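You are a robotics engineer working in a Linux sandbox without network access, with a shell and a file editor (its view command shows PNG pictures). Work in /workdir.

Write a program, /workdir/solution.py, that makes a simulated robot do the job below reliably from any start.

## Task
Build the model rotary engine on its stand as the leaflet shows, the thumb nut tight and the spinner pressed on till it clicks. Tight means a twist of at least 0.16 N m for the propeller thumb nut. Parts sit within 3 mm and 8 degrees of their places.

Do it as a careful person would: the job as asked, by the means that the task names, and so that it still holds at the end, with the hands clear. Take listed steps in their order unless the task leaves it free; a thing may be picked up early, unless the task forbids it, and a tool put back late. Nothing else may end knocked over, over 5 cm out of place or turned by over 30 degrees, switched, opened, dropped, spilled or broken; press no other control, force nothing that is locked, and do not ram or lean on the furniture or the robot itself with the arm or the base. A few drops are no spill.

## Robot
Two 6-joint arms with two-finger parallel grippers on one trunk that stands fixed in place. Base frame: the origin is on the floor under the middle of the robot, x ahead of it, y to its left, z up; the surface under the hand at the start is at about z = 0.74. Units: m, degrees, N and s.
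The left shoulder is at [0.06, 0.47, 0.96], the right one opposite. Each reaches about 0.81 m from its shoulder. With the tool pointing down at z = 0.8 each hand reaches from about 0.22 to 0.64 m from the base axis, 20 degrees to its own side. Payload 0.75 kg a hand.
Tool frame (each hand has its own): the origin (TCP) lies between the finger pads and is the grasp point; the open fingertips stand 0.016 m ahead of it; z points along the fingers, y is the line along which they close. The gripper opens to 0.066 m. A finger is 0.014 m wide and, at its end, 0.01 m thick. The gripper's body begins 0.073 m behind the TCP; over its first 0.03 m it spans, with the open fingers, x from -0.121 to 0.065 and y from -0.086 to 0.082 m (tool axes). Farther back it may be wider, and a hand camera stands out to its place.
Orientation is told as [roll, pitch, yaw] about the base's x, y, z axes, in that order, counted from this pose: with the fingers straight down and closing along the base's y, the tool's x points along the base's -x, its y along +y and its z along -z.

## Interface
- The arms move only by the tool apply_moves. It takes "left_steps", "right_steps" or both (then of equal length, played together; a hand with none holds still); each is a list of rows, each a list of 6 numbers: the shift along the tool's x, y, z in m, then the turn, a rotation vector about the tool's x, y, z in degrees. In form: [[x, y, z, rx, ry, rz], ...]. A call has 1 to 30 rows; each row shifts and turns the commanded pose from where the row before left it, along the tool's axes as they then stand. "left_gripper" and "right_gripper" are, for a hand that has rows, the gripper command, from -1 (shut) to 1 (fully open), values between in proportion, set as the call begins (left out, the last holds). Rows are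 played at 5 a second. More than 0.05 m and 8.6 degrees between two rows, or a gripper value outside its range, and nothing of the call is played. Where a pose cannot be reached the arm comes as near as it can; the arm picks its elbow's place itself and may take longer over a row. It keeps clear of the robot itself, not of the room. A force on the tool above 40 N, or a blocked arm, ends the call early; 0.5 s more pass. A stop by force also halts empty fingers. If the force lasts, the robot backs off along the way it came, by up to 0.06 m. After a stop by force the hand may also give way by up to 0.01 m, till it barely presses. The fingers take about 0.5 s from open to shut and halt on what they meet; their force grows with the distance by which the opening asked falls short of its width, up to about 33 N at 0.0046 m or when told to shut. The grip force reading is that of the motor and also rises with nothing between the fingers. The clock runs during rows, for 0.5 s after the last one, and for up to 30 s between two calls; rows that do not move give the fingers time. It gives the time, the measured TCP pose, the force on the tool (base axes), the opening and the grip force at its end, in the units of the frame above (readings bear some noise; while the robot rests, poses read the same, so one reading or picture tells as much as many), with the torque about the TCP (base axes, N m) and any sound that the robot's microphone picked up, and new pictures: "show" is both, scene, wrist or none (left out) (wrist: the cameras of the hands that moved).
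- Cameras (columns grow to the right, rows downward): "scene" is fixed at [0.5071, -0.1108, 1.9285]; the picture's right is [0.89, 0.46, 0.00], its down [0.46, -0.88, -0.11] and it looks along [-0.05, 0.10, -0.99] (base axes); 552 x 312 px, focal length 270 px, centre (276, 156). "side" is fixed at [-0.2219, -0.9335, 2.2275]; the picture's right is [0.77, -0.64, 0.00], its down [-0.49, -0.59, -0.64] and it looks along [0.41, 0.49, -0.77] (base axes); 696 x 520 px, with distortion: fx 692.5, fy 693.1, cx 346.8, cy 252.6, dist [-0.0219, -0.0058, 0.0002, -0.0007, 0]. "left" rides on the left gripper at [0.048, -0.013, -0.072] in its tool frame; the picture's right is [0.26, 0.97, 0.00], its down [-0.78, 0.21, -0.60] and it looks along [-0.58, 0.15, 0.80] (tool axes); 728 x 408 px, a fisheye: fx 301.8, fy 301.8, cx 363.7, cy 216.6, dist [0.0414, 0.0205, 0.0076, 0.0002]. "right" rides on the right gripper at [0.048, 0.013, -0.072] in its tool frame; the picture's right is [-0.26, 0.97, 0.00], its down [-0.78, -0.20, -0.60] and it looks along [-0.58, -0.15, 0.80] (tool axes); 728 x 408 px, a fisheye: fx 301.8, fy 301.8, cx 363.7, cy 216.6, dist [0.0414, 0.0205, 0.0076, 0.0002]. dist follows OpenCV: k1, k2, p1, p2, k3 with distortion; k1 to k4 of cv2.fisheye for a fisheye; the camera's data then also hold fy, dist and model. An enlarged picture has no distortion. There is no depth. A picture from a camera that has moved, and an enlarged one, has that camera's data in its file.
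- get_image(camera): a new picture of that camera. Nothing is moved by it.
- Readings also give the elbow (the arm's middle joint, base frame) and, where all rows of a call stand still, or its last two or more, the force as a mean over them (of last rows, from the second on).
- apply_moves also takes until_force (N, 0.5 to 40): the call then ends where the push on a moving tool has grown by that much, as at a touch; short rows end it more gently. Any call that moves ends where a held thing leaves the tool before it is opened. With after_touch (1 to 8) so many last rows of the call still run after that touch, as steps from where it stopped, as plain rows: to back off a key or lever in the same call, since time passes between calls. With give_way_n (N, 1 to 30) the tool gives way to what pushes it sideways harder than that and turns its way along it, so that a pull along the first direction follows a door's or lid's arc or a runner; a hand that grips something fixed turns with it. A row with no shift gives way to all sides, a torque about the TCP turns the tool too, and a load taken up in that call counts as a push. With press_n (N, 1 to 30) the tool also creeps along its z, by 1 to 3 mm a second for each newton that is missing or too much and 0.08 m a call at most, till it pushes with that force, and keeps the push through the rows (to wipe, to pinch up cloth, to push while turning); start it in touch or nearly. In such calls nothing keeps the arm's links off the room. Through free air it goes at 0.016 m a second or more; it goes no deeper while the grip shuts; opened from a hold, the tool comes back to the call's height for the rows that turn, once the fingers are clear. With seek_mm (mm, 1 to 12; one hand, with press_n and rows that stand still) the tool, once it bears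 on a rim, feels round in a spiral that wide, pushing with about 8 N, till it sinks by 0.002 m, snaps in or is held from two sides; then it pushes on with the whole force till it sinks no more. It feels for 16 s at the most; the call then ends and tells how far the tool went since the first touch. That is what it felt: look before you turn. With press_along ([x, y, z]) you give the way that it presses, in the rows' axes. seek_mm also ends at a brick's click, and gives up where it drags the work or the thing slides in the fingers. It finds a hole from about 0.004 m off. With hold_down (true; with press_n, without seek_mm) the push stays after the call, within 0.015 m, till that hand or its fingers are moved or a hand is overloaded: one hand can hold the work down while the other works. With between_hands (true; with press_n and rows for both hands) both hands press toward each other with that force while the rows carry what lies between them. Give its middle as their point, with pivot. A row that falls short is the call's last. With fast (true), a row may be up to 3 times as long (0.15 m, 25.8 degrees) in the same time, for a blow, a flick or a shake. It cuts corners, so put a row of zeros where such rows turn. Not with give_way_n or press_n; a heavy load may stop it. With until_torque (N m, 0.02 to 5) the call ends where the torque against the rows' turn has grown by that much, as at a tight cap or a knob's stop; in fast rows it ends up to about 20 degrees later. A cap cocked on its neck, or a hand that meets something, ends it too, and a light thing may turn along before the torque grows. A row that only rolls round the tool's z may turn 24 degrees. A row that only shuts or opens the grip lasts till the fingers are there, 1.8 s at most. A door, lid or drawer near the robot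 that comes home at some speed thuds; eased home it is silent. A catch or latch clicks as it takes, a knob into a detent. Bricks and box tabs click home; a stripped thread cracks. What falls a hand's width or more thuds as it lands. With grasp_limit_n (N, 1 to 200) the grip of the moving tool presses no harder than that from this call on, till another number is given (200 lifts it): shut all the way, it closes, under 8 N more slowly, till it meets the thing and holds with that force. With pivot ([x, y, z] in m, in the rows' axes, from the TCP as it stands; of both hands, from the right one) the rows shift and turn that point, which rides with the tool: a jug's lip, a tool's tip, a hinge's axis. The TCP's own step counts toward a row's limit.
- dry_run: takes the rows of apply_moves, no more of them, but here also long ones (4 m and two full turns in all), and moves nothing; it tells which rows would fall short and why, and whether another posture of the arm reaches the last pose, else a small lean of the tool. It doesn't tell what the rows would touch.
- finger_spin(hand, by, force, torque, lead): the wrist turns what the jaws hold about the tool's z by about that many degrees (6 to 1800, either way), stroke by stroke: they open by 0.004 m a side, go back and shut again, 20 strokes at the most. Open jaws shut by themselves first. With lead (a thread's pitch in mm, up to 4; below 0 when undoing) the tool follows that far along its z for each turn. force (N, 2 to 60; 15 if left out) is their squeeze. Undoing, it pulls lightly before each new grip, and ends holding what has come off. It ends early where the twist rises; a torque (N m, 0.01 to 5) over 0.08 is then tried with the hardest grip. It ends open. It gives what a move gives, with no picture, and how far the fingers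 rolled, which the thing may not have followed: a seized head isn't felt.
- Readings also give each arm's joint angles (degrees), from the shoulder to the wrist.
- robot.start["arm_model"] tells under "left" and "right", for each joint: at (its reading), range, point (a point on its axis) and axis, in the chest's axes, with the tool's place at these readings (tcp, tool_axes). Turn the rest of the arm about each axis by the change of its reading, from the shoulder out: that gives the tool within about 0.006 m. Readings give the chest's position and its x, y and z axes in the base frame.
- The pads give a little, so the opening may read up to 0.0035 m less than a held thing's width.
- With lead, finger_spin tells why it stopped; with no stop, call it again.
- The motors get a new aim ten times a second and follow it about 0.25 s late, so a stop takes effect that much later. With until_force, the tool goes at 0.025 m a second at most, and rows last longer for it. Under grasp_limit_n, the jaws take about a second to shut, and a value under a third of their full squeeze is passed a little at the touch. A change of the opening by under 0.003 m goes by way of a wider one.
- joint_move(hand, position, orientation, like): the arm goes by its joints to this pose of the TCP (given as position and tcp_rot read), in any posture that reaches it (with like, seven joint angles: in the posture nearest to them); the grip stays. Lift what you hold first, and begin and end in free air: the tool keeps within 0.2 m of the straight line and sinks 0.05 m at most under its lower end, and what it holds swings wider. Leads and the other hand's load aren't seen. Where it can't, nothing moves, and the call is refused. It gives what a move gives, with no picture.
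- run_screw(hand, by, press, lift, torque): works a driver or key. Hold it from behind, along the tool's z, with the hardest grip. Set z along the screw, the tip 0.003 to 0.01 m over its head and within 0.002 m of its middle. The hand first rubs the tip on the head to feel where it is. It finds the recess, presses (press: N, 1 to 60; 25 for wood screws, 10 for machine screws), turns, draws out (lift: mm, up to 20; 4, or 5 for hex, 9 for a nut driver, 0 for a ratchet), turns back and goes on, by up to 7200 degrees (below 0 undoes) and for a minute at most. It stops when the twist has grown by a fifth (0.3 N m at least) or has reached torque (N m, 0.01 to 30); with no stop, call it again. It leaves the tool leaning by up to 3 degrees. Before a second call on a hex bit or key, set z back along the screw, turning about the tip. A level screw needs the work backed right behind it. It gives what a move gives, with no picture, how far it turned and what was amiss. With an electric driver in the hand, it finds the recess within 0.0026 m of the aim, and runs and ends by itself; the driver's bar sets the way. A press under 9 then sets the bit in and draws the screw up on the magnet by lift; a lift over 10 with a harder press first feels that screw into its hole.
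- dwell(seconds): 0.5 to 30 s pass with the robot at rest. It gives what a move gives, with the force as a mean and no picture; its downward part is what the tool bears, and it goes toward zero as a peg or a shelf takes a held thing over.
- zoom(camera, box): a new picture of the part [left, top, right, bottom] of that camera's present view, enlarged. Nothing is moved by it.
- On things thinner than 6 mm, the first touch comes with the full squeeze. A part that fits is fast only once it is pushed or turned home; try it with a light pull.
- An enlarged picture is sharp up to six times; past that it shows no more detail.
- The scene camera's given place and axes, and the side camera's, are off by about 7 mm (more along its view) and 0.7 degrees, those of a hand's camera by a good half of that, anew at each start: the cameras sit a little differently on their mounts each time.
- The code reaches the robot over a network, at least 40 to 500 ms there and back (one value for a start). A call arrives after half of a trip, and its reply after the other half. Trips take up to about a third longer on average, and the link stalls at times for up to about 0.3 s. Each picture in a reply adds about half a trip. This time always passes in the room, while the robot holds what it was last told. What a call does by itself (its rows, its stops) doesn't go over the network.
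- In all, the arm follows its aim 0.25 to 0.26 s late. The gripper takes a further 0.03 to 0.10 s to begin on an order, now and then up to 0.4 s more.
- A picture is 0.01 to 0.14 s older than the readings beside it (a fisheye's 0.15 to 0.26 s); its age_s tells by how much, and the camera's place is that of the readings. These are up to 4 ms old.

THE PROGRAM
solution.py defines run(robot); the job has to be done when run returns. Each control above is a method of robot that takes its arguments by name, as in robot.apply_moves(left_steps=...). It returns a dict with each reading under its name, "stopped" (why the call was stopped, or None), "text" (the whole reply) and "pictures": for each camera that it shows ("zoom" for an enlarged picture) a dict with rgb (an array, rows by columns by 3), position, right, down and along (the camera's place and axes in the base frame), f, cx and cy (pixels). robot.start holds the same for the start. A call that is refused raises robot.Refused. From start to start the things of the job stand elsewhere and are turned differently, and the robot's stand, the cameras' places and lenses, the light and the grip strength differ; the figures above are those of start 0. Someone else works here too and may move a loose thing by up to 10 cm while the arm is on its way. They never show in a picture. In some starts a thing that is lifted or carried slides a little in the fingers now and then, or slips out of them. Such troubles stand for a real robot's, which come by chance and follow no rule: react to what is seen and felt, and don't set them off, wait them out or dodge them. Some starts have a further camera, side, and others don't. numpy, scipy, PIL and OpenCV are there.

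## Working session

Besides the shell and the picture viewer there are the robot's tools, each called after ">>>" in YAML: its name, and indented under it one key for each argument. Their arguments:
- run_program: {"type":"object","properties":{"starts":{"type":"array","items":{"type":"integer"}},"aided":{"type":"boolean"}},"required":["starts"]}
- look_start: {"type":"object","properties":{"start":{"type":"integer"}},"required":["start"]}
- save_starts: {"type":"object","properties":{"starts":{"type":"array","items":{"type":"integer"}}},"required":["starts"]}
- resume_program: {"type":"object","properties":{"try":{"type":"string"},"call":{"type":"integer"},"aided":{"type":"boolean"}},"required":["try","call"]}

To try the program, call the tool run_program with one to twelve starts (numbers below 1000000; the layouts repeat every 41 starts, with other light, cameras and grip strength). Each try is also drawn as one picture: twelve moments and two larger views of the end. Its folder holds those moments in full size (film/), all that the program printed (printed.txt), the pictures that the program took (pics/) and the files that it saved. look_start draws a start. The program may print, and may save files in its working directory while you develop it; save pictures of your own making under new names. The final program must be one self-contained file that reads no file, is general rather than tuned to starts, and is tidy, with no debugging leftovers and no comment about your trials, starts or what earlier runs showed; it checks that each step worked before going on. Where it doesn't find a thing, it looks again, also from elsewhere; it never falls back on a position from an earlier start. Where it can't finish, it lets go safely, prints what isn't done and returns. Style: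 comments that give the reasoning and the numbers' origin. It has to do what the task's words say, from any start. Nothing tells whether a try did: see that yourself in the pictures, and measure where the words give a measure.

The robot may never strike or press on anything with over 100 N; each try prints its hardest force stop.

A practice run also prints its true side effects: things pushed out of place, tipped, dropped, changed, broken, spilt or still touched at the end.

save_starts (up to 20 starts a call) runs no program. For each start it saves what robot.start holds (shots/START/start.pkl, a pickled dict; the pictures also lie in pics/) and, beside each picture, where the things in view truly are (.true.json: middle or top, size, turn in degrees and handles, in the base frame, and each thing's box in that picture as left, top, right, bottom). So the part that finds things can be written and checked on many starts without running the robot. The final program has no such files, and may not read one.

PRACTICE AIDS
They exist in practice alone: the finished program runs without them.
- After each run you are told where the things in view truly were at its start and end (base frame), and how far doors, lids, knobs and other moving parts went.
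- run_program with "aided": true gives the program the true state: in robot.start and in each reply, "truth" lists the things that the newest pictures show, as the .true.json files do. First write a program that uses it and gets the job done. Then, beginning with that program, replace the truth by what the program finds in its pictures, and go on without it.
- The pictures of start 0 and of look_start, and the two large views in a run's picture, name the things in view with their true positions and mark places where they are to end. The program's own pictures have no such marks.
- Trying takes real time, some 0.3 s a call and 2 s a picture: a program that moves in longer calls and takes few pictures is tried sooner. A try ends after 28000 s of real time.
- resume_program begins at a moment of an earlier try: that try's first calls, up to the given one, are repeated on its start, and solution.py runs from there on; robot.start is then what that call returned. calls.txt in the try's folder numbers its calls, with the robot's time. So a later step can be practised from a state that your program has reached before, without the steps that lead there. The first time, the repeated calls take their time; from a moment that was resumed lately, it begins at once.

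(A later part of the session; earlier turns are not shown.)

```bash
cd /workdir && ls && wc -l src/*.py *.py && cat src/a_geom.py src/b_grid.py
```

```text
__pycache__
an1.pkl
an1.py
an2.py
an3.py
an4.py
an5.py
dev.py
dev2.py
dimfit.py
m1.py
m2.py
pics
runs
sheet.py
shots
side3.npy
solution.py
src
start0
stats.py
t1.py
t2.py
t3.py
t4.py
v
  101 src/a_geom.py
  130 src/b_grid.py
  358 src/c_arm.py
  200 src/d_shape.py
   14 an1.py
   18 an2.py
   78 an3.py
   21 an4.py
    5 an5.py
   46 dev.py
   54 dev2.py
   38 dimfit.py
   35 m1.py
   48 m2.py
   15 sheet.py
   40 solution.py
   14 stats.py
   16 t1.py
    5 t2.py
    7 t3.py
   32 t4.py
 1275 total
import cv2
import numpy as np
from scipy.spatial import ConvexHull
from scipy.spatial.transform import Rotation

MM = 0.001
DEG = np.pi / 180
X, Y, Z = np.eye(3)


# ---------------------------------------------------------------- poses and cameras

def pose(position=(0, 0, 0), axes=None):
    """A 4 x 4 matrix from a position and a 3 x 3 matrix whose columns are the axes."""
    T = np.eye(4)
    T[:3, 3] = position
    if axes is not None:
        T[:3, :3] = axes
    return T


def turn(vector):
    """The 3 x 3 matrix of a rotation vector."""
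    return cv2.Rodrigues(np.asarray(vector, float).reshape(3))[0]


def turn_of(R):
    """The rotation vector of a pose or a 3 x 3 matrix."""
    return Rotation.from_matrix(R[:3, :3]).as_rotvec()


def spun(vector):
    """The pose that only turns."""
    return pose(axes=turn(vector))


def inv(T):
    return pose(-T[:3, :3].T @ T[:3, 3], T[:3, :3].T)


def apply(T, points):
    return np.asarray(points) @ T[:3, :3].T + T[:3, 3]


def shifted(T, by):
    """The pose moved along the outer frame's axes."""
    return pose(T[:3, 3] + by, T[:3, :3])


def gap(A, B):
    """What takes pose A to pose B: the shift and the rotation vector, in the outer frame."""
    return np.r_[B[:3, 3] - A[:3, 3], turn_of(B[:3, :3] @ A[:3, :3].T)]


def nudged(T, by):
    """The pose moved by a gap."""
    return pose(T[:3, 3] + by[:3], turn(by[3:]) @ T[:3, :3])


def norm(v):
    return np.linalg.norm(v, axis=-1)


def unit(v):
    v = np.asarray(v, float)
    return v / np.maximum(norm(v), 1e-12)[..., None]


def wrap(angle, period=2 * np.pi):
    return (angle + period / 2) % period - period / 2


def heading(T):
    """The direction of a pose's x axis, seen from above."""
    return np.arctan2(T[1, 0], T[0, 0])


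def radial(angle):
    return np.stack([np.cos(angle), np.sin(angle), np.zeros_like(angle)], -1)


def camera_pose(picture):
    """The pose that a picture's data give; its axes are the picture's right, down and along."""
    u, _, vt = np.linalg.svd(np.column_stack([picture[k] for k in ('right', 'down', 'along')]))
    return pose(picture['position'], u @ vt)


def to_pixels(picture, points):
    """Where points in a camera's frame lie in its whole picture, with the lens's distortion."""
    p = np.asarray(points, float).reshape(-1, 3)
    r = np.maximum(np.hypot(p[:, 0], p[:, 1]), 1e-9)
    if picture.get('model') == 'fisheye':
        t = np.arctan2(r, p[:, 2])
        k = picture['dist']
        scale = t * (1 + k[0] * t ** 2 + k[1] * t ** 4 + k[2] * t ** 6 + k[3] * t ** 8) / r
    else:
        scale = 1 / np.maximum(p[:, 2], 1e-3)
        if picture.get('model') == 'radial':
            s = np.minimum(r * scale, 1.5) ** 2
            scale = scale * (1 + picture['dist'][0] * s + picture['dist'][1] * s ** 2)
    return p[:, :2] * scale[:, None] * picture['f'] + [picture['cx'], picture['cy']]
from a_geom import *

# ---------------------------------------------------------------- enlarged pictures, and the mat's grid

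GRID = 20 * MM          # pitch of the lines printed on the cutting mat


class View:
    """An enlarged picture: a pinhole camera without distortion."""

    def __init__(self, picture):
        self.rgb = picture['rgb']
        self.f, self.centre = picture['f'], np.array([picture['cx'], picture['cy']]) - 0.5
        self.size = np.array(self.rgb.shape[1::-1])
        self.read = camera_pose(picture)
        self._lines, self._slopes = None, {}

    def project(self, points):
        return points[..., :2] / np.maximum(points[..., 2:], 1e-3) * self.f + self.centre

    def rays(self, pixels):
        pixels = np.asarray(pixels, float)
        return np.concatenate([(pixels - self.centre) / self.f, np.ones_like(pixels[..., :1])], -1)

    def inside(self, pixels, margin=0):
        return np.all((pixels >= margin) & (pixels <= self.size - 1 - margin), -1)

    def slopes(self, level):
        """Each colour's slope along columns and rows, and the brightness, in the picture halved so many times."""
        if level not in self._slopes:
            small = cv2.resize(self.rgb.astype(np.float32), None, fx=0.5 ** level, fy=0.5 ** level,
                               interpolation=cv2.INTER_AREA)
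            small = cv2.GaussianBlur(small, (0, 0), 0.7 if level else 1.0)
            self._slopes[level] = [cv2.Sobel(small, -1, i, 1 - i, scale=1 / 8) for i in (1, 0)] + [small.mean(2) + 40]
        return self._slopes[level]

    def grid_lines(self, distance):
        """Points on the mat's pale lines, each as its ray and the normal of the plane through the line."""
        if self._lines is None:
            # Work at a scale where a line (under 1 mm wide) is about two pixels wide.
            shrink = min(1.0, 2400 * distance / self.f)
            small = cv2.resize(self.rgb, None, fx=shrink, fy=shrink, interpolation=cv2.INTER_AREA)
            light = np.log(cv2.GaussianBlur(small.astype(np.float32).mean(2), (0, 0), 1.3) + 8)
            gx, gy = (cv2.Sobel(light, -1, i, 1 - i, scale=1 / 8) for i in (1, 0))
            xx, xy, yy = (cv2.Sobel(light, -1, i, 2 - i, scale=1 / 4) for i in (2, 1, 0))
            bend = (xx + yy) / 2 - np.hypot((xx - yy) / 2, xy)
            across = np.arctan2(2 * xy, xx - yy) / 2 + np.pi / 2
            nx, ny = np.cos(across), np.sin(across)
            offset = -(gx * nx + gy * ny) / np.minimum(bend, -1e-6)
            mat = cv2.erode(is_mat(cv2.blur(small, (3, 3))).astype(np.uint8), np.ones((7, 7), np.uint8)) > 0
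            ridge = mat & (bend < -0.004) & (np.abs(offset) < 0.55) & (np.abs(xx + yy - bend) < -0.3 * bend)
            _, label, stats, _ = cv2.connectedComponentsWithStats(ridge.astype(np.uint8))
            v, u = np.nonzero(ridge & (stats[label, cv2.CC_STAT_AREA] >= 7))
            keep = slice(None, None, max(1, len(u) // 2500))
            v, u = v[keep], u[keep]
            normal = np.c_[nx[v, u], ny[v, u]]
            rays = self.rays((np.c_[u, v] + offset[v, u, None] * normal + 0.5) / shrink - 0.5)
            along = np.c_[-normal[:, 1], normal[:, 0], np.zeros(len(u))]
            self._lines = rays, unit(np.cross(rays, along)), self.f * shrink
        return self._lines


def is_mat(rgb):
    """The mat is green under any of the colour casts; no part and nothing else on the bench is."""
    r, g, b = np.moveaxis(rgb.astype(np.float32), -1, 0)
    return (g > 1.04 * r + 2) & (g > 1.04 * b + 2)


def grid_terms(view, C, width):
    """Normal equations (H, g) that pull camera pose C, in the mat's frame, onto the grid, and the share that fits.

    The lines are straight and parallel, but printed up to half a millimetre off their pitch, so each
    line gets an offset of its own. width is the miss, in pixels, beyond which a point counts for little.
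    """
    rays, planes, f = view.grid_lines(C[2, 3])
    d, n = rays @ C[:3, :3].T, planes @ C[:3, :3].T
    good = (np.abs(n[:, :2]).min(1) < 0.2) & (d[:, 2] < -0.35 * norm(d))
    d, n = d[good], n[good]
    axis = (np.abs(n[:, 0]) < np.abs(n[:, 1])).astype(int)      # the coordinate that a line holds fixed
    i = np.arange(len(d))
    depth = -C[2, 3] / d[:, 2]
    arm = d * depth[:, None]
    place = (arm + C[:3, 3])[i, axis]
    slope = np.eye(3)[axis] - Z * (d[i, axis] / d[:, 2])[:, None]
    scale = f / depth / norm(slope)
    J = np.c_[slope, np.cross(arm, slope)] * scale[:, None]
    miss = wrap(place, GRID)
    names, line = np.unique(2 * np.round(place / GRID) + axis, return_inverse=True)
    offset = np.clip([np.median(miss[line == k]) for k in range(len(names))], -0.7 * MM, 0.7 * MM)
    left = (miss - offset[line]) * scale
    w = 1 / (1 + (left / width) ** 2) ** 2
    own = np.eye(len(names))[line] * scale[:, None]
    link, firm = (J.T * w) @ own, w @ own ** 2 + 1 / (0.3 * MM) ** 2
    H = (J.T * w) @ J - (link / firm) @ link.T
    g = (J.T * w) @ (miss * scale) - (link / firm) @ (own.T @ (w * miss * scale))
    hit = np.abs(left) < 0.7
    return H, g, hit.mean() * (min(np.sum(hit & (axis == a)) for a in (0, 1)) >= 40)


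def fit_grid(view, C, spread=0.25):
    """The camera's pose over the mat, from a guess C that may be several degrees off.

    The lines' directions give the orientation, their spacing the height and their phase the place,
    up to whole squares: the place nearest to the guess is taken. Returns None without a clear grid.
    """
    rays, planes, _ = view.grid_lines(C[2, 3])
    if len(rays) < 150:
        return None
    R = C[:3, :3]
    for width in (0.2, 0.15, 0.1, 0.07, 0.05, 0.04, 0.04):
        n = planes @ R.T
        along = np.eye(3)[(np.abs(n[:, 0]) > np.abs(n[:, 1])).astype(int)]
        miss, J = np.sum(n * along, 1), np.cross(n, along)
        w = 1 / (1 + (miss / width) ** 2) ** 2
        R = turn(-np.linalg.solve((J.T * w) @ J + 0.1 * np.eye(3), (J.T * w) @ miss)) @ R
    d = rays @ R.T
    good = (np.abs(miss) < 0.08) & (d[:, 2] < -0.5 * norm(d))
    flat = [(d[:, a] / -d[:, 2])[good & (along[:, a] == 0)] for a in (0, 1)]
    if min(map(len, flat)) < 40:
        return None
    heights = C[2, 3] * np.exp(np.arange(-spread, spread, 0.004))
    waves = np.array([np.exp(2j * np.pi / GRID * np.outer(heights, u)).sum(1) for u in flat])
    best = np.argmax(np.abs(waves).sum(0))
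    place = C[:2, 3] + wrap(-np.angle(waves[:, best]) / (2 * np.pi) * GRID - C[:2, 3], GRID)
    C = pose([*place, heights[best]], R)
    for width in (6, 4, 3, 2, 1.5, 1, 0.7, 0.5, 0.5):
        H, g, share = grid_terms(view, C, width)
        C = nudged(C, -np.linalg.solve(H + 1e-3 * np.eye(6), g))
    view.grid_quality = share, np.sqrt(np.diag(np.linalg.inv(H + 1e-3 * np.eye(6))))
    return C if share > 0.6 else None
```

```bash
cd /workdir && cat src/c_arm.py src/d_shape.py
```

```text
from b_grid import *

# ---------------------------------------------------------------- the arms

HAND_DOWN = np.diag([-1.0, 1.0, -1.0])      # the tool's axes at roll, pitch and yaw 0
JOINTS = [0, 1, 3, 4, 5, 6]                 # the third of the seven readings belongs to no joint
FULL_OPENING = 66 * MM


class Trouble(Exception):
    """A step did not go as it should."""


class Arm:
    """One arm, with the errors of its readings learnt from what its camera sees.

    Poses are in the mat's frame: z = 0 on the mat, x and y along its grid, the origin near the robot's.
    Joint angles q are always those of the readings.
    """

    # What is learnt, with its spread as the task's words give it: six joint offsets, the place and
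    # lean of the arm's foot, the camera's seat on the hand, and the sag of shoulder, elbow and wrist.
    SPREAD = np.r_[[2.5 * DEG] * 6, [15 * MM] * 2, 6 * MM, [1 * DEG] * 3, [4 * MM] * 3, [0.5 * DEG] * 3, [0.3 * DEG] * 3]
    # Each joint's stiffness in N m per radian, from the force readings against the joint's lag.
    STIFFNESS = np.array([100, 90, 200, 40, 100, 10.0])

    def __init__(self, robot, side, mat):
        self.robot, self.side, self.mat = robot, side, mat
        start = robot.start
        model, chest = start['arm_model'][side], pose(start['chest position'], np.transpose(start['chest axes']))
        self.at = np.radians(model['at'])[JOINTS]
        self.limits = np.radians(model['range'])[JOINTS]
        self.points = apply(chest, np.array(model['point'])[JOINTS])
        self.axes = unit(np.array(model['axis'])[JOINTS]) @ chest[:3, :3].T
        self.home = self.read_pose(start)
        self.lens = start['pictures'][side]
        self.seat = inv(self.home) @ camera_pose(self.lens)
        self.shoulder = apply(inv(mat), self.points[1])
        self.errors = np.zeros(len(self.SPREAD))
        self.grip_shift = np.zeros(3)       # from the tool as reckoned to the tool that the fingers show
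        self.sightings, self.calibrated = [], False
        self.q = self.at.copy()
        self.aim = self.at.copy()
        self.slack = np.zeros(6)            # how far the middle of each joint's play lies off the expected
        self.command = self.home.copy()
        self.opening, self.squeeze = start[side + '_opening'], 0.0
        self.stopped, self.said = None, ''

    # ---- kinematics

    def read_pose(self, reply):
        axes = Rotation.from_euler('xyz', reply[self.side + '_tcp_rot'], degrees=True).as_matrix()
        return pose(reply[self.side + '_position'], axes @ HAND_DOWN)

    def chain(self, q):
        """The tool's pose by the robot's own model, and each joint's axis and a point on it."""
        R, t = np.eye(3), np.zeros(3)
        axes, points = np.empty((6, 3)), np.empty((6, 3))
        for j in range(6):
            axes[j], points[j] = R @ self.axes[j], R @ self.points[j] + t
            R = R @ turn(self.axes[j] * (q[j] - self.at[j]))
            t = points[j] - R @ self.points[j]
        return pose(t, R) @ self.home, axes, points

    def true_chain(self, q, errors=None):
        """The same, in the mat's frame and with the errors learnt."""
        e = self.errors if errors is None else errors
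        lean = np.array([q[1] + 0.2, q[1] + q[2], q[1] + q[2] + q[4]])      # of upper arm, forearm and hand
        load = np.cumsum((np.sin(lean) * [1.0, 0.7, 0.2])[::-1])[::-1]
        T, axes, points = self.chain(q + e[:6] + np.array([0, e[18] * load[0], e[19] * load[1], 0, e[20] * load[2], 0]))
        foot = inv(self.mat) @ pose(self.points[1] + e[6:9], turn(e[9:12])) @ pose(-self.points[1])
        return foot @ T, axes @ foot[:3, :3].T, apply(foot, points)

    def camera_seat(self, errors=None):
        e = self.errors if errors is None else errors
        return nudged(self.seat, e[12:18])

    def camera(self, q=None):
        return self.true_chain(self.q if q is None else q)[0] @ self.camera_seat()

    def tool(self, q=None):
        return self.true_chain(self.q if q is None else q)[0] @ pose(self.grip_shift)

    @staticmethod
    def jacobian(T, axes, points):
        return np.c_[np.cross(axes, T[:3, 3] - points), axes].T

    def _solve(self, chain, T, q):
        for _ in range(25):
            here, axes, points = chain(q)
            miss = gap(here, T)
            if np.abs(miss).max() < 2e-6:
                return q
            J = self.jacobian(here, axes, points)
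            step = np.linalg.solve(J.T @ J + 1e-7 * np.eye(6), J.T @ miss)
            q = q + step * min(1, 0.4 / np.abs(step).max())
        return None

    def solve(self, T, spare=3 * DEG):
        """The joint angles for a tool pose, elbow up and wrist unflipped; None where there are none."""
        T = T @ pose(-self.grip_shift)
        upper, fore = norm(self.points[2] - self.points[1]), norm(self.points[4] - self.points[2])
        to_wrist = apply(T, [0, 0, -norm(self.home[:3, 3] - self.points[4])]) - self.shoulder
        reach = norm(to_wrist)
        if reach > upper + fore + 5 * MM:
            return None
        # A first guess from the arm's triangle.
        elbow = np.arccos(np.clip((reach ** 2 - upper ** 2 - fore ** 2) / (2 * upper * fore), -0.95, 0.98))
        lean = np.arccos(to_wrist[2] / reach) - elbow / 2
        waist = np.arctan2(to_wrist[1], to_wrist[0]) * self.axes[0, 2]
        q = np.array([waist, lean - 0.2, elbow + 0.2, 0, 0, 0])
        _, axes, points = self.chain(q)
        z, forearm = T[:3, 2], unit(points[4] - points[2])
        bent = np.cross(axes[4], forearm)
        q[3] = np.arctan2(z @ np.cross(axes[3], bent), z @ bent)
        q[4] = np.arccos(np.clip(z @ forearm, -1, 1))
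        here, axes, _ = self.chain(q)
        q[5] = gap(here, T)[3:] @ axes[5]
        q = self._solve(self.true_chain, T, q)
        if q is None:
            return None
        q[5] = wrap(q[5])
        return q if self.within_limits(q, spare) else None

    def within_limits(self, q, spare=3 * DEG):
        """Leaves room for the play, and keeps elbow and wrist from going straight, where they follow badly."""
        return bool(np.all((q > self.limits[:, 0] + spare) & (q < self.limits[:, 1] - spare))
                    and q[2] > 28 * DEG + spare and q[4] > 7 * DEG + spare and abs(q[3]) < 115 * DEG - spare)

    # ---- learning the errors

    def sight(self, view):
        """Notes where the mat's grid shows the camera to be, up to whole squares. Says whether it did."""
        C = fit_grid(view, view.pose, 0.03 if self.calibrated else 0.2)
        if C is None:
            return False
        H = grid_terms(view, C, 0.5)[0] / 0.3 ** 2 + np.diag(np.r_[[1.0] * 3, [0.01] * 3])
        floor = np.diag(np.r_[[0.2 * MM] * 3, [0.04 * DEG] * 3] ** 2)       # what the model leaves unexplained
        self.sightings = self.sightings[:8] + self.sightings[8:][-24:] + [(view.q, C, np.linalg.inv(H) + floor)]
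        if self.calibrated:
            self.refit()
            view.pose = self.camera(view.q)
        return True

    def calibrate(self, phase=None):
        """Settles on which square each sighting lies, and returns where the grid lies against the robot's axes.

        The lines' directions and spacing alone fix the errors to a few millimetres, which tells the squares.
        """
        self.refit(False)
        misses = np.array([gap(self.camera(q), C)[:2] for q, C, _ in self.sightings])
        own = np.angle(np.exp(2j * np.pi * misses / GRID).sum(0)) / (2 * np.pi) * GRID
        own = own if phase is None else phase + wrap(own - phase, GRID)
        self.sightings = [(q, shifted(C, np.r_[own + wrap(miss - own, GRID) - miss, 0]), covariance)
                          for (q, C, covariance), miss in zip(self.sightings, misses)]
        self.refit()
        self.refit()
        self.calibrated = True
        return own

    def refit(self, squares_known=True):
        for _ in range(2 if squares_known else 4):
            H, g = np.diag(self.SPREAD ** -2), self.errors / self.SPREAD ** 2
            for q, C, covariance in self.sightings:
                miss, J = self._sighting_terms(q, C)
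                W = np.linalg.inv(covariance + (0 if squares_known else np.diag([1.0, 1.0, 0, 0, 0, 0])))
                if self.calibrated:
                    W = W / (1 + miss @ W @ miss / 50)
                H, g = H + J.T @ W @ J, g + J.T @ W @ miss
            self.errors = self.errors - np.linalg.solve(H, g)

    def _sighting_terms(self, q, C):
        T, axes, points = self.true_chain(q)
        here = T @ self.camera_seat()
        joints = self.jacobian(here, axes, points)
        lean = np.array([q[1] + 0.2, q[1] + q[2], q[1] + q[2] + q[4]])
        load = np.cumsum((np.sin(lean) * [1.0, 0.7, 0.2])[::-1])[::-1]
        foot = self.jacobian(here, np.eye(3), points[1])
        J = np.c_[joints, np.eye(6)[:, :3], foot, np.kron(np.eye(2), T[:3, :3]), joints[:, [1, 2, 4]] * load]
        return gap(C, here), J

    # ---- moving

    def _heard(self, reply):
        """Joint angles and pose are each rounded; together they tell the angles more finely."""
        rough = q = np.radians(reply[self.side + '_joint angles'])[JOINTS]
        read, W = self.read_pose(reply), np.diag(np.r_[[0.06 * MM] * 3, [0.04 * DEG] * 3] ** -2)
        for _ in range(2):
            T, axes, points = self.chain(q)
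            J, firm = self.jacobian(T, axes, points), (0.04 * DEG) ** -2
            q = q + np.linalg.solve(J.T @ W @ J + firm * np.eye(6), J.T @ W @ gap(T, read) + firm * (rough - q))
        self.q = q
        self.opening, self.squeeze = reply[self.side + '_opening'], reply[self.side + '_gripper_force']
        self.stopped, self.said = reply['stopped'], reply['text']
        if self.stopped:        # a stop leaves the commanded pose at the measured one
            self.aim, self.command = q.copy(), read

    def jump(self, q):
        """Goes by the joints to these angles. As the pose is told outright, the commanded pose is then known."""
        T = self.chain(q)[0]
        angles = Rotation.from_matrix(T[:3, :3] @ HAND_DOWN).as_euler('xyz', degrees=True)
        self.aim, self.command = q.copy(), T
        self._heard(self.robot.joint_move(hand=self.side, position=T[:3, 3].tolist(), orientation=angles.tolist(),
                                          like=np.insert(q / DEG, 2, 0).tolist()))

    def play_of(self, q):
        """The middle and the half width of the band of aim less angle in which friction holds each joint still.

        The arm's weight bears on the shoulder's band in proportion to the reach.
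        """
        reach = 0.3 * (np.sin(q[1] + 0.2) + np.sin(q[1] + q[2])) + 0.1 * np.sin(q[1] + q[2] + q[4])
        middle = np.array([0, -0.45 - 1.85 * reach, -0.3, 0, 0, 0]) * DEG
        return middle + self.slack, np.array([0.15, 0.75 + 0.75 * reach, 0.33, 0.1, 0.2, 0.15]) * DEG

    def send(self, poses, opening=None, still=0, **options):
        """Sends the commanded pose through a list of poses. Rows are rounded as the robot rounds them."""
        rows = []
        for T in poses:
            step = inv(self.command) @ T
            shift, roll = np.round(step[:3, 3], 4), np.round(turn_of(step) / DEG, 2)
            rows.append([*shift.tolist(), *roll.tolist()])
            self.command = self.command @ pose(shift, turn(roll * DEG))
        rows += [[0.0] * 6] * max(still, not rows)
        if opening is not None:
            options[self.side + '_gripper'] = float(np.clip(2 * opening / FULL_OPENING - 1, -1, 1))
        for first in range(0, len(rows), 30):
            self._heard(self.robot.apply_moves(**{self.side + '_steps': rows[first:first + 30]}, **options))
            if self.stopped:
                break

    def play(self, aims, **options):
        """Sends the arm through a list of joint aims, in rows within the allowed size."""
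        poses = [self.command]
        for aim in aims:
            count = 1
            while True:
                more = [self.chain(self.aim + (aim - self.aim) * (i + 1) / count)[0] for i in range(count)]
                steps = np.array([gap(a, b) for a, b in zip(poses[-1:] + more, more)])
                size = max(norm(steps[:, :3]).max() / 0.049, norm(steps[:, 3:]).max() / (8.5 * DEG))
                if size <= 1:
                    break
                count = int(np.ceil(count * size))
            poses += more
            self.aim = aim.copy()
        self.send(poses[1:], **options)

    def _note_play(self, way):
        """A joint that has just turned one way rests at that edge of its band; any other lies inside it."""
        middle, half = self.play_of(self.q)
        lag = self.aim - self.q - middle
        self.slack = np.clip(self.slack + np.where(way != 0, lag - way * half, lag - np.clip(lag, -half, half)),
                             -0.8 * DEG, 0.8 * DEG)

    def follow(self, path, learn=False, **options):
        """Moves through joint angles, each joint led by its play in the direction that it turns."""
        aims, last, start = [], self.q, self.q
        lead = self.aim - self.q
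        for q in path:
            middle, half = self.play_of(q)
            way = np.clip((q - last) / (0.06 * DEG), -1, 1)
            lead = middle + way * half + (1 - np.abs(way)) * np.clip(lead - middle, -half, half)
            aims.append(q + lead)
            last = q
        self.play(aims, **options)
        if learn and not self.stopped:
            self._note_play(np.where((np.abs(way) == 1) & ((self.q - start) * way > 0.1 * DEG), way, 0))

    def creep(self, by, weights=(1, 1, 0.3), learn=True, **options):
        """Shifts the tool a little without a turn of the commanded pose, which would land about 1 mm astray.

        The shift to command is the one whose effect, through the joints' play, comes nearest.
        """
        to_aims = np.linalg.inv(self.jacobian(*self.chain(self.aim)))[:, :3]
        J, (middle, half), start = self.jacobian(*self.true_chain(self.q))[:3], self.play_of(self.q), self.q
        lattice = np.stack(np.meshgrid(*[np.arange(-7, 8)] * 3), -1).reshape(-1, 3)
        best = np.array(by, float)
        for pitch in (1.2 * MM, 0.3 * MM, 0.1 * MM):
            shifts = best + lattice * pitch
            lag = self.aim + shifts @ to_aims.T - start - middle
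            effect = (lag - np.clip(lag, -half, half)) @ J.T
            best = shifts[np.argmin(norm((effect - by) * weights) ** 2 + 0.001 * norm(shifts - by) ** 2)]
        self.aim = self._solve(self.chain, shifted(self.command, best), self.aim)
        self.send([shifted(self.command, best)], **options)
        if learn and not self.stopped:
            self._note_play(np.where(np.abs(self.q - start) > 0.08 * DEG, np.sign(self.q - start), 0))

    def settle(self, T, within=1 * MM, height=1.5 * MM, lean=1 * DEG, tries=8):
        """Brings the tool to a pose nearby, by its readings. Says whether it got there."""
        for _ in range(tries):
            miss = gap(self.tool(), T)
            if norm(miss[:2]) < within and abs(miss[2]) < height and norm(miss[3:]) < lean:
                return True
            if norm(miss[3:]) > lean or miss[2] > height or norm(miss[:3]) > 6 * MM:
                q = self.solve(T, 0)
                if q is None:
                    return False
                self.follow([q], learn=True, still=1)
            else:
                self.creep(np.r_[miss[:2], min(miss[2], 0)], still=1)
            if self.stopped:
                return False
        return False

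    def line(self, T, step=0.04, start=None):
        """Joint angles along the straight way to a tool pose; None if that pose is out of reach."""
        start = self.q if start is None else start
        goal, here = self.solve(T, 0), self.tool(start)
        if goal is None:
            return None
        count = int(max(1, np.ceil(norm(T[:3, 3] - here[:3, 3]) / step), np.ceil(np.abs(goal - start).max() / (8 * DEG))))
        path = []
        for i in range(1, count):
            q = start + (goal - start) * i / count
            place = here[:3, 3] + (T[:3, 3] - here[:3, 3]) * i / count
            exact = self._solve(self.true_chain, pose(place, self.tool(q)[:3, :3]) @ pose(-self.grip_shift), q)
            path.append(exact if exact is not None and self.within_limits(exact, 0) else q)
        return path + [goal]

    # ---- looking

    def zoom(self, box):
        """An enlarged picture, taken at rest, since the picture is older than its data.

        Those data are also a fresh and finer reading of the arm's pose.
        """
        for _ in range(3):
            view = View(self.robot.zoom(camera=self.side, box=[int(round(b)) for b in box])['pictures']['zoom'])
            before, fine = self.tool(), self._solve(self.chain, view.read @ inv(self.seat), self.q)
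            self.q = self.q if fine is None else fine
            moved = gap(before, self.tool())
            if norm(moved[:3]) < 0.7 * MM and norm(moved[3:]) < 0.2 * DEG:
                break
            self.send([], still=2)
        view.q, view.pose, view.tool, view.opening = self.q.copy(), self.camera(), self.tool(), self.opening
        return view

    def zoom_on(self, points, margin=6):
        """An enlarged picture of some points in the mat's frame."""
        pixels = to_pixels(self.lens, apply(inv(self.camera()), points))
        size = np.array(self.lens['rgb'].shape[1::-1])
        low = np.clip(pixels.min(0) - margin, 0, size - 40)
        return self.zoom([*low, *np.clip(pixels.max(0) + margin, low + 40, size)])

    def looking(self, target, distance, swing=0.0, lean=0.0):
        """The most upright tool pose in reach that shows a point in the open space just ahead of the fingers.

        swing turns the hand about the line of sight.
        """
        eye = self.seat[:3, 3]
        ray = unit([0, 0, 0.085] - eye)
        upright = turn(unit(np.cross(HAND_DOWN @ ray, -Z)) * np.arccos(ray[2])) @ HAND_DOWN
        outward = turn(Z * np.arctan2(*(target - self.shoulder)[1::-1]))
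        for angle in np.arange(lean, 65 * DEG, 5 * DEG):
            R = outward @ turn(-Y * angle) @ turn(Z * swing) @ upright
            T = pose(target - R @ (eye + ray * distance), R)
            if self.solve(T, 8 * DEG) is not None:
                return T
        return None
from c_arm import *

# ---------------------------------------------------------------- edge models, and fitting them to pictures


def square_to(axis):
    """Two unit vectors square to an axis and to each other."""
    u = unit(np.cross(axis, Y if abs(axis[1]) < 0.9 else X))
    return u, np.cross(axis, u)


class Shape:
    """A thing as the camera sees it: its sharp edges, its round flanks, and convex solids that hide what is behind.

    The methods that build it take millimetres.
    """

    def __init__(self):
        self.points, self.tangents, self.weights = np.zeros((0, 3)), np.zeros((0, 3)), np.zeros(0)
        self.flanks = []        # both ends, both radii, weight
        self.solids = []        # planes (outward normal, offset), middle, radius

    def _edge(self, points, tangents, weight):
        self.points = np.r_[self.points, points * MM]
        self.tangents = np.r_[self.tangents, unit(tangents)]
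        self.weights = np.r_[self.weights, np.full(len(points), weight)]

    def circle(self, centre, radius, axis=Z, weight=1.0, count=None):
        count = count or int(np.clip(4 * radius, 16, 120))
        u, v = square_to(axis)
        a = (np.arange(count)[:, None] + 0.5) * 2 * np.pi / count
        self._edge(centre + radius * (u * np.cos(a) + v * np.sin(a)), v * np.cos(a) - u * np.sin(a), weight)

    def lines(self, corners, closed=False, weight=1.0, spacing=1.2):
        corners = np.asarray(corners, float)
        for a, b in zip(corners, np.roll(corners, -1, 0) if closed else corners[1:]):
            count = max(1, int(norm(b - a) / spacing))
            self._edge(a + np.outer((np.arange(count) + 0.5) / count, b - a), np.tile(b - a, (count, 1)), weight)

    def solid(self, corners):
        corners = np.asarray(corners, float) * MM
        planes = np.unique(np.round(ConvexHull(corners).equations, 6), axis=0)
        middle = (corners.min(0) + corners.max(0)) / 2
        self.solids.append((planes, middle, norm(corners - middle).max()))

    def round(self, a, b, radius, radius_b=None, rims=(1.0, 1.0), flank=1.0, solid=True):
        """A cylinder or cone from a to b; rims and flank are the weights of its edges."""
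        a, b = np.asarray(a, float), np.asarray(b, float)
        radii, axis = (radius, radius if radius_b is None else radius_b), unit(b - a)
        for end, r, weight in zip((a, b), radii, rims):
            if weight:
                self.circle(end, r, axis, weight)
        if flank:
            self.flanks.append((a * MM, b * MM, radii[0] * MM, radii[1] * MM, flank))
        if solid:
            u, v = square_to(axis)
            angles = np.linspace(0, 2 * np.pi, 8 if radius < 5 else 16 if radius < 15 else 32, endpoint=False)[:, None]
            ring = u * np.cos(angles) + v * np.sin(angles)
            self.solid(np.r_[a + radii[0] * ring, b + radii[1] * ring])

    def block(self, low, high, weight=1.0):
        corners = np.array([[x, y, z] for x in (low[0], high[0]) for y in (low[1], high[1]) for z in (low[2], high[2])])
        for i in range(8):
            for bit in (1, 2, 4):
                if weight and not i & bit:
                    self.lines(corners[[i, i | bit]], weight=weight)
        self.solid(corners)

    def add(self, other, T=np.eye(4), edges=True):
        """Takes in another shape at a pose; without its edges it only hides things."""
        R = T[:3, :3]
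        if edges:
            self.points = np.r_[self.points, apply(T, other.points)]
            self.tangents = np.r_[self.tangents, other.tangents @ R.T]
            self.weights = np.r_[self.weights, other.weights]
            self.flanks += [(apply(T, a), apply(T, b), *rest) for a, b, *rest in other.flanks]
        for planes, middle, radius in other.solids:
            normals = planes[:, :3] @ R.T
            self.solids.append((np.c_[normals, planes[:, 3] - normals @ T[:3, 3]], apply(T, middle), radius))
        return self

    def outline(self, eye):
        """Points, tangents and weights of all edges, with the flanks as they are seen from a point."""
        points, tangents, weights = [self.points], [self.tangents], [self.weights]
        for a, b, ra, rb, weight in self.flanks:
            length = norm(b - a)
            axis = (b - a) / length
            height = (eye - a) @ axis
            out = eye - a - height * axis
            cosine = (ra + (rb - ra) * height / length) / max(norm(out), 1e-6)
            if abs(cosine) < 0.95:
                count = int(np.clip(length / (1.5 * MM), 2, 24))
                for sign in (1, -1):
                    n = cosine * unit(out) + sign * np.sqrt(1 - cosine ** 2) * np.cross(axis, unit(out))
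                    run = b + rb * n - a - ra * n
                    points.append(a + ra * n + np.outer((np.arange(count) + 0.5) / count, run))
                    tangents.append(np.tile(unit(run), (count, 1)))
                    weights.append(np.full(count, weight))
        return np.concatenate(points), np.concatenate(tangents), np.concatenate(weights)

    def hides(self, points, eye, grown=-0.12 * MM):
        """Which points are hidden from the eye by the solids, each grown by a margin."""
        hidden = np.zeros(len(points), bool)
        to_eye = eye - points
        way = unit(to_eye)
        for planes, middle, radius in self.solids:
            near = np.nonzero(~hidden & (norm(np.cross(middle - points, way)) < radius + grown))[0]
            if len(near):
                start = points[near] @ planes[:, :3].T + planes[:, 3] - grown
                rate = to_eye[near] @ planes[:, :3].T
                cut = -start / np.where(np.abs(rate) < 1e-12, 1e-12, rate)
                enters, leaves = np.where(rate < 0, cut, 0).max(1), np.where(rate >= 0, cut, 1).min(1)
                hidden[near] = np.maximum(enters, 0) < np.minimum(leaves, 1)
        return hidden


def seen_edges(view, shape, T, cover=None):
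    """The edges of a shape at pose T in the camera's frame that the picture can show.

    cover is a shape in the camera's frame that may hide some of them.
    """
    eye = inv(T)[:3, 3]
    points, tangents, weights = shape.outline(eye)
    keep = np.nonzero(view.inside(view.project(apply(T, points)), 3) & (apply(T, points)[:, 2] > 0.02)
                      & (norm(np.cross(tangents, unit(points - eye))) > 0.2))[0]
    keep = keep[~shape.hides(points[keep], eye)]
    if cover is not None:
        keep = keep[~cover.hides(apply(T, points[keep]), np.zeros(3), 0.0)]
    return points[keep], tangents[keep], weights[keep]


def edge_pixels(view, T, points, tangents):
    """The edge points in the picture, and the unit normals of the edges there."""
    p = apply(T, points)
    pixels = view.project(p)
    along = unit(view.project(p + 1e-4 * tangents @ T[:3, :3].T) - pixels)
    return pixels, along[:, ::-1] * [-1, 1]


def edges_near(view, pixels, normals, reach):
    """For each point, the offsets and strengths (0 to 1) of up to three edges within reach along its normal."""
    level = int(np.clip(np.log2(reach / 6), 0, 3))
    scale, steps = 2 ** level, int(np.ceil(reach / 2 ** level)) + 1
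    grid = ((pixels + 0.5) / scale - 0.5)[:, None] + normals[:, None] * np.arange(-steps, steps + 1)[:, None]
    gx, gy, light = (cv2.remap(g, grid.astype(np.float32), None, cv2.INTER_LINEAR) for g in view.slopes(level))
    nx, ny = normals.T[:, :, None, None]
    across, along = norm(gx * nx + gy * ny), norm(gy * nx - gx * ny)
    left, middle, right = across[:, :-2], across[:, 1:-1], across[:, 2:]
    peak = (middle > left) & (middle >= right) & (along[:, 1:-1] < 0.6 * middle)
    strength = np.where(peak, middle ** 2 / (middle ** 2 + (EDGE_SLOPE * light[:, 1:-1]) ** 2 + 1e-9), 0)
    offset = np.arange(1 - steps, steps) + 0.5 * (left - right) / np.minimum(left - 2 * middle + right, -1e-9)
    best = np.argsort(-strength, 1)[:, :3]
    return np.take_along_axis(offset, best, 1) * scale, np.take_along_axis(strength, best, 1)


EDGE_SLOPE = 0.03       # change of log brightness per pixel at which an edge counts half


def edge_terms(view, T, edges, found, width):
    """Normal equations that pull a shape at T (camera frame) onto the edges found, and the weight that fits."""
    points, _, weights = edges
    pixels, normals, offsets, strengths = found
    p = apply(T, points)
    misses = np.sum((view.project(p) - pixels) * normals, 1)[:, None] - offsets
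    votes = strengths / (1 + (misses / width) ** 2) ** 2
    best = np.argmax(votes, 1)[:, None]
    miss, vote = np.take_along_axis(misses, best, 1)[:, 0], np.take_along_axis(votes, best, 1)[:, 0] * weights
    slope = np.c_[normals, -np.sum(normals * p[:, :2], 1) / p[:, 2]] * (view.f / p[:, 2:])
    J = np.c_[slope, np.cross(p - T[:3, 3], slope)]
    # Neighbouring points share their errors, so each counts as no better than a pixel.
    w = vote / max(width, 1.0) ** 2
    return (J.T * w) @ J, (J.T * w) @ miss, vote


def fit_shape(view, shape, T, spread, reach=3 * MM, cover=None, prior=None):
    """Refines the pose T of a shape in the camera's frame.

    spread is the 6 x 6 covariance of the prior (T unless given), reach how far off T may be.
    Returns the pose, the information that the picture gave, and the share of the edges that was found.
    """
    prior, firm = T if prior is None else prior, np.linalg.inv(spread)
    reach = max(reach * view.f / T[2, 3], 4.0)
    while True:
        edges = seen_edges(view, shape, T, cover)
        if len(edges[0]) < 12:
            return T, np.zeros((6, 6)), 0.0
        pixels, normals = edge_pixels(view, T, *edges[:2])
        found = (pixels, normals, *edges_near(view, pixels, normals, reach))
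        for width in np.array([0.6, 0.45, 0.3, 0.25]) * reach:
            H, g, vote = edge_terms(view, T, edges, found, width)
            T = nudged(T, -np.linalg.solve(H + firm, g + firm @ gap(prior, T)))
        if reach <= 4:
            return T, H, edge_terms(view, T, edges, found, 2.0)[2].sum() / edges[2].sum()
        reach = max(reach * 0.5, 4.0)


def spread_of(shift, lean, axes=np.eye(3)):
    """A pose covariance from spreads along and about three axes (the columns)."""
    B = np.kron(np.eye(2), axes)
    return B @ np.diag(np.r_[np.broadcast_to(shift, 3), np.broadcast_to(lean, 3)] ** 2) @ B.T
```

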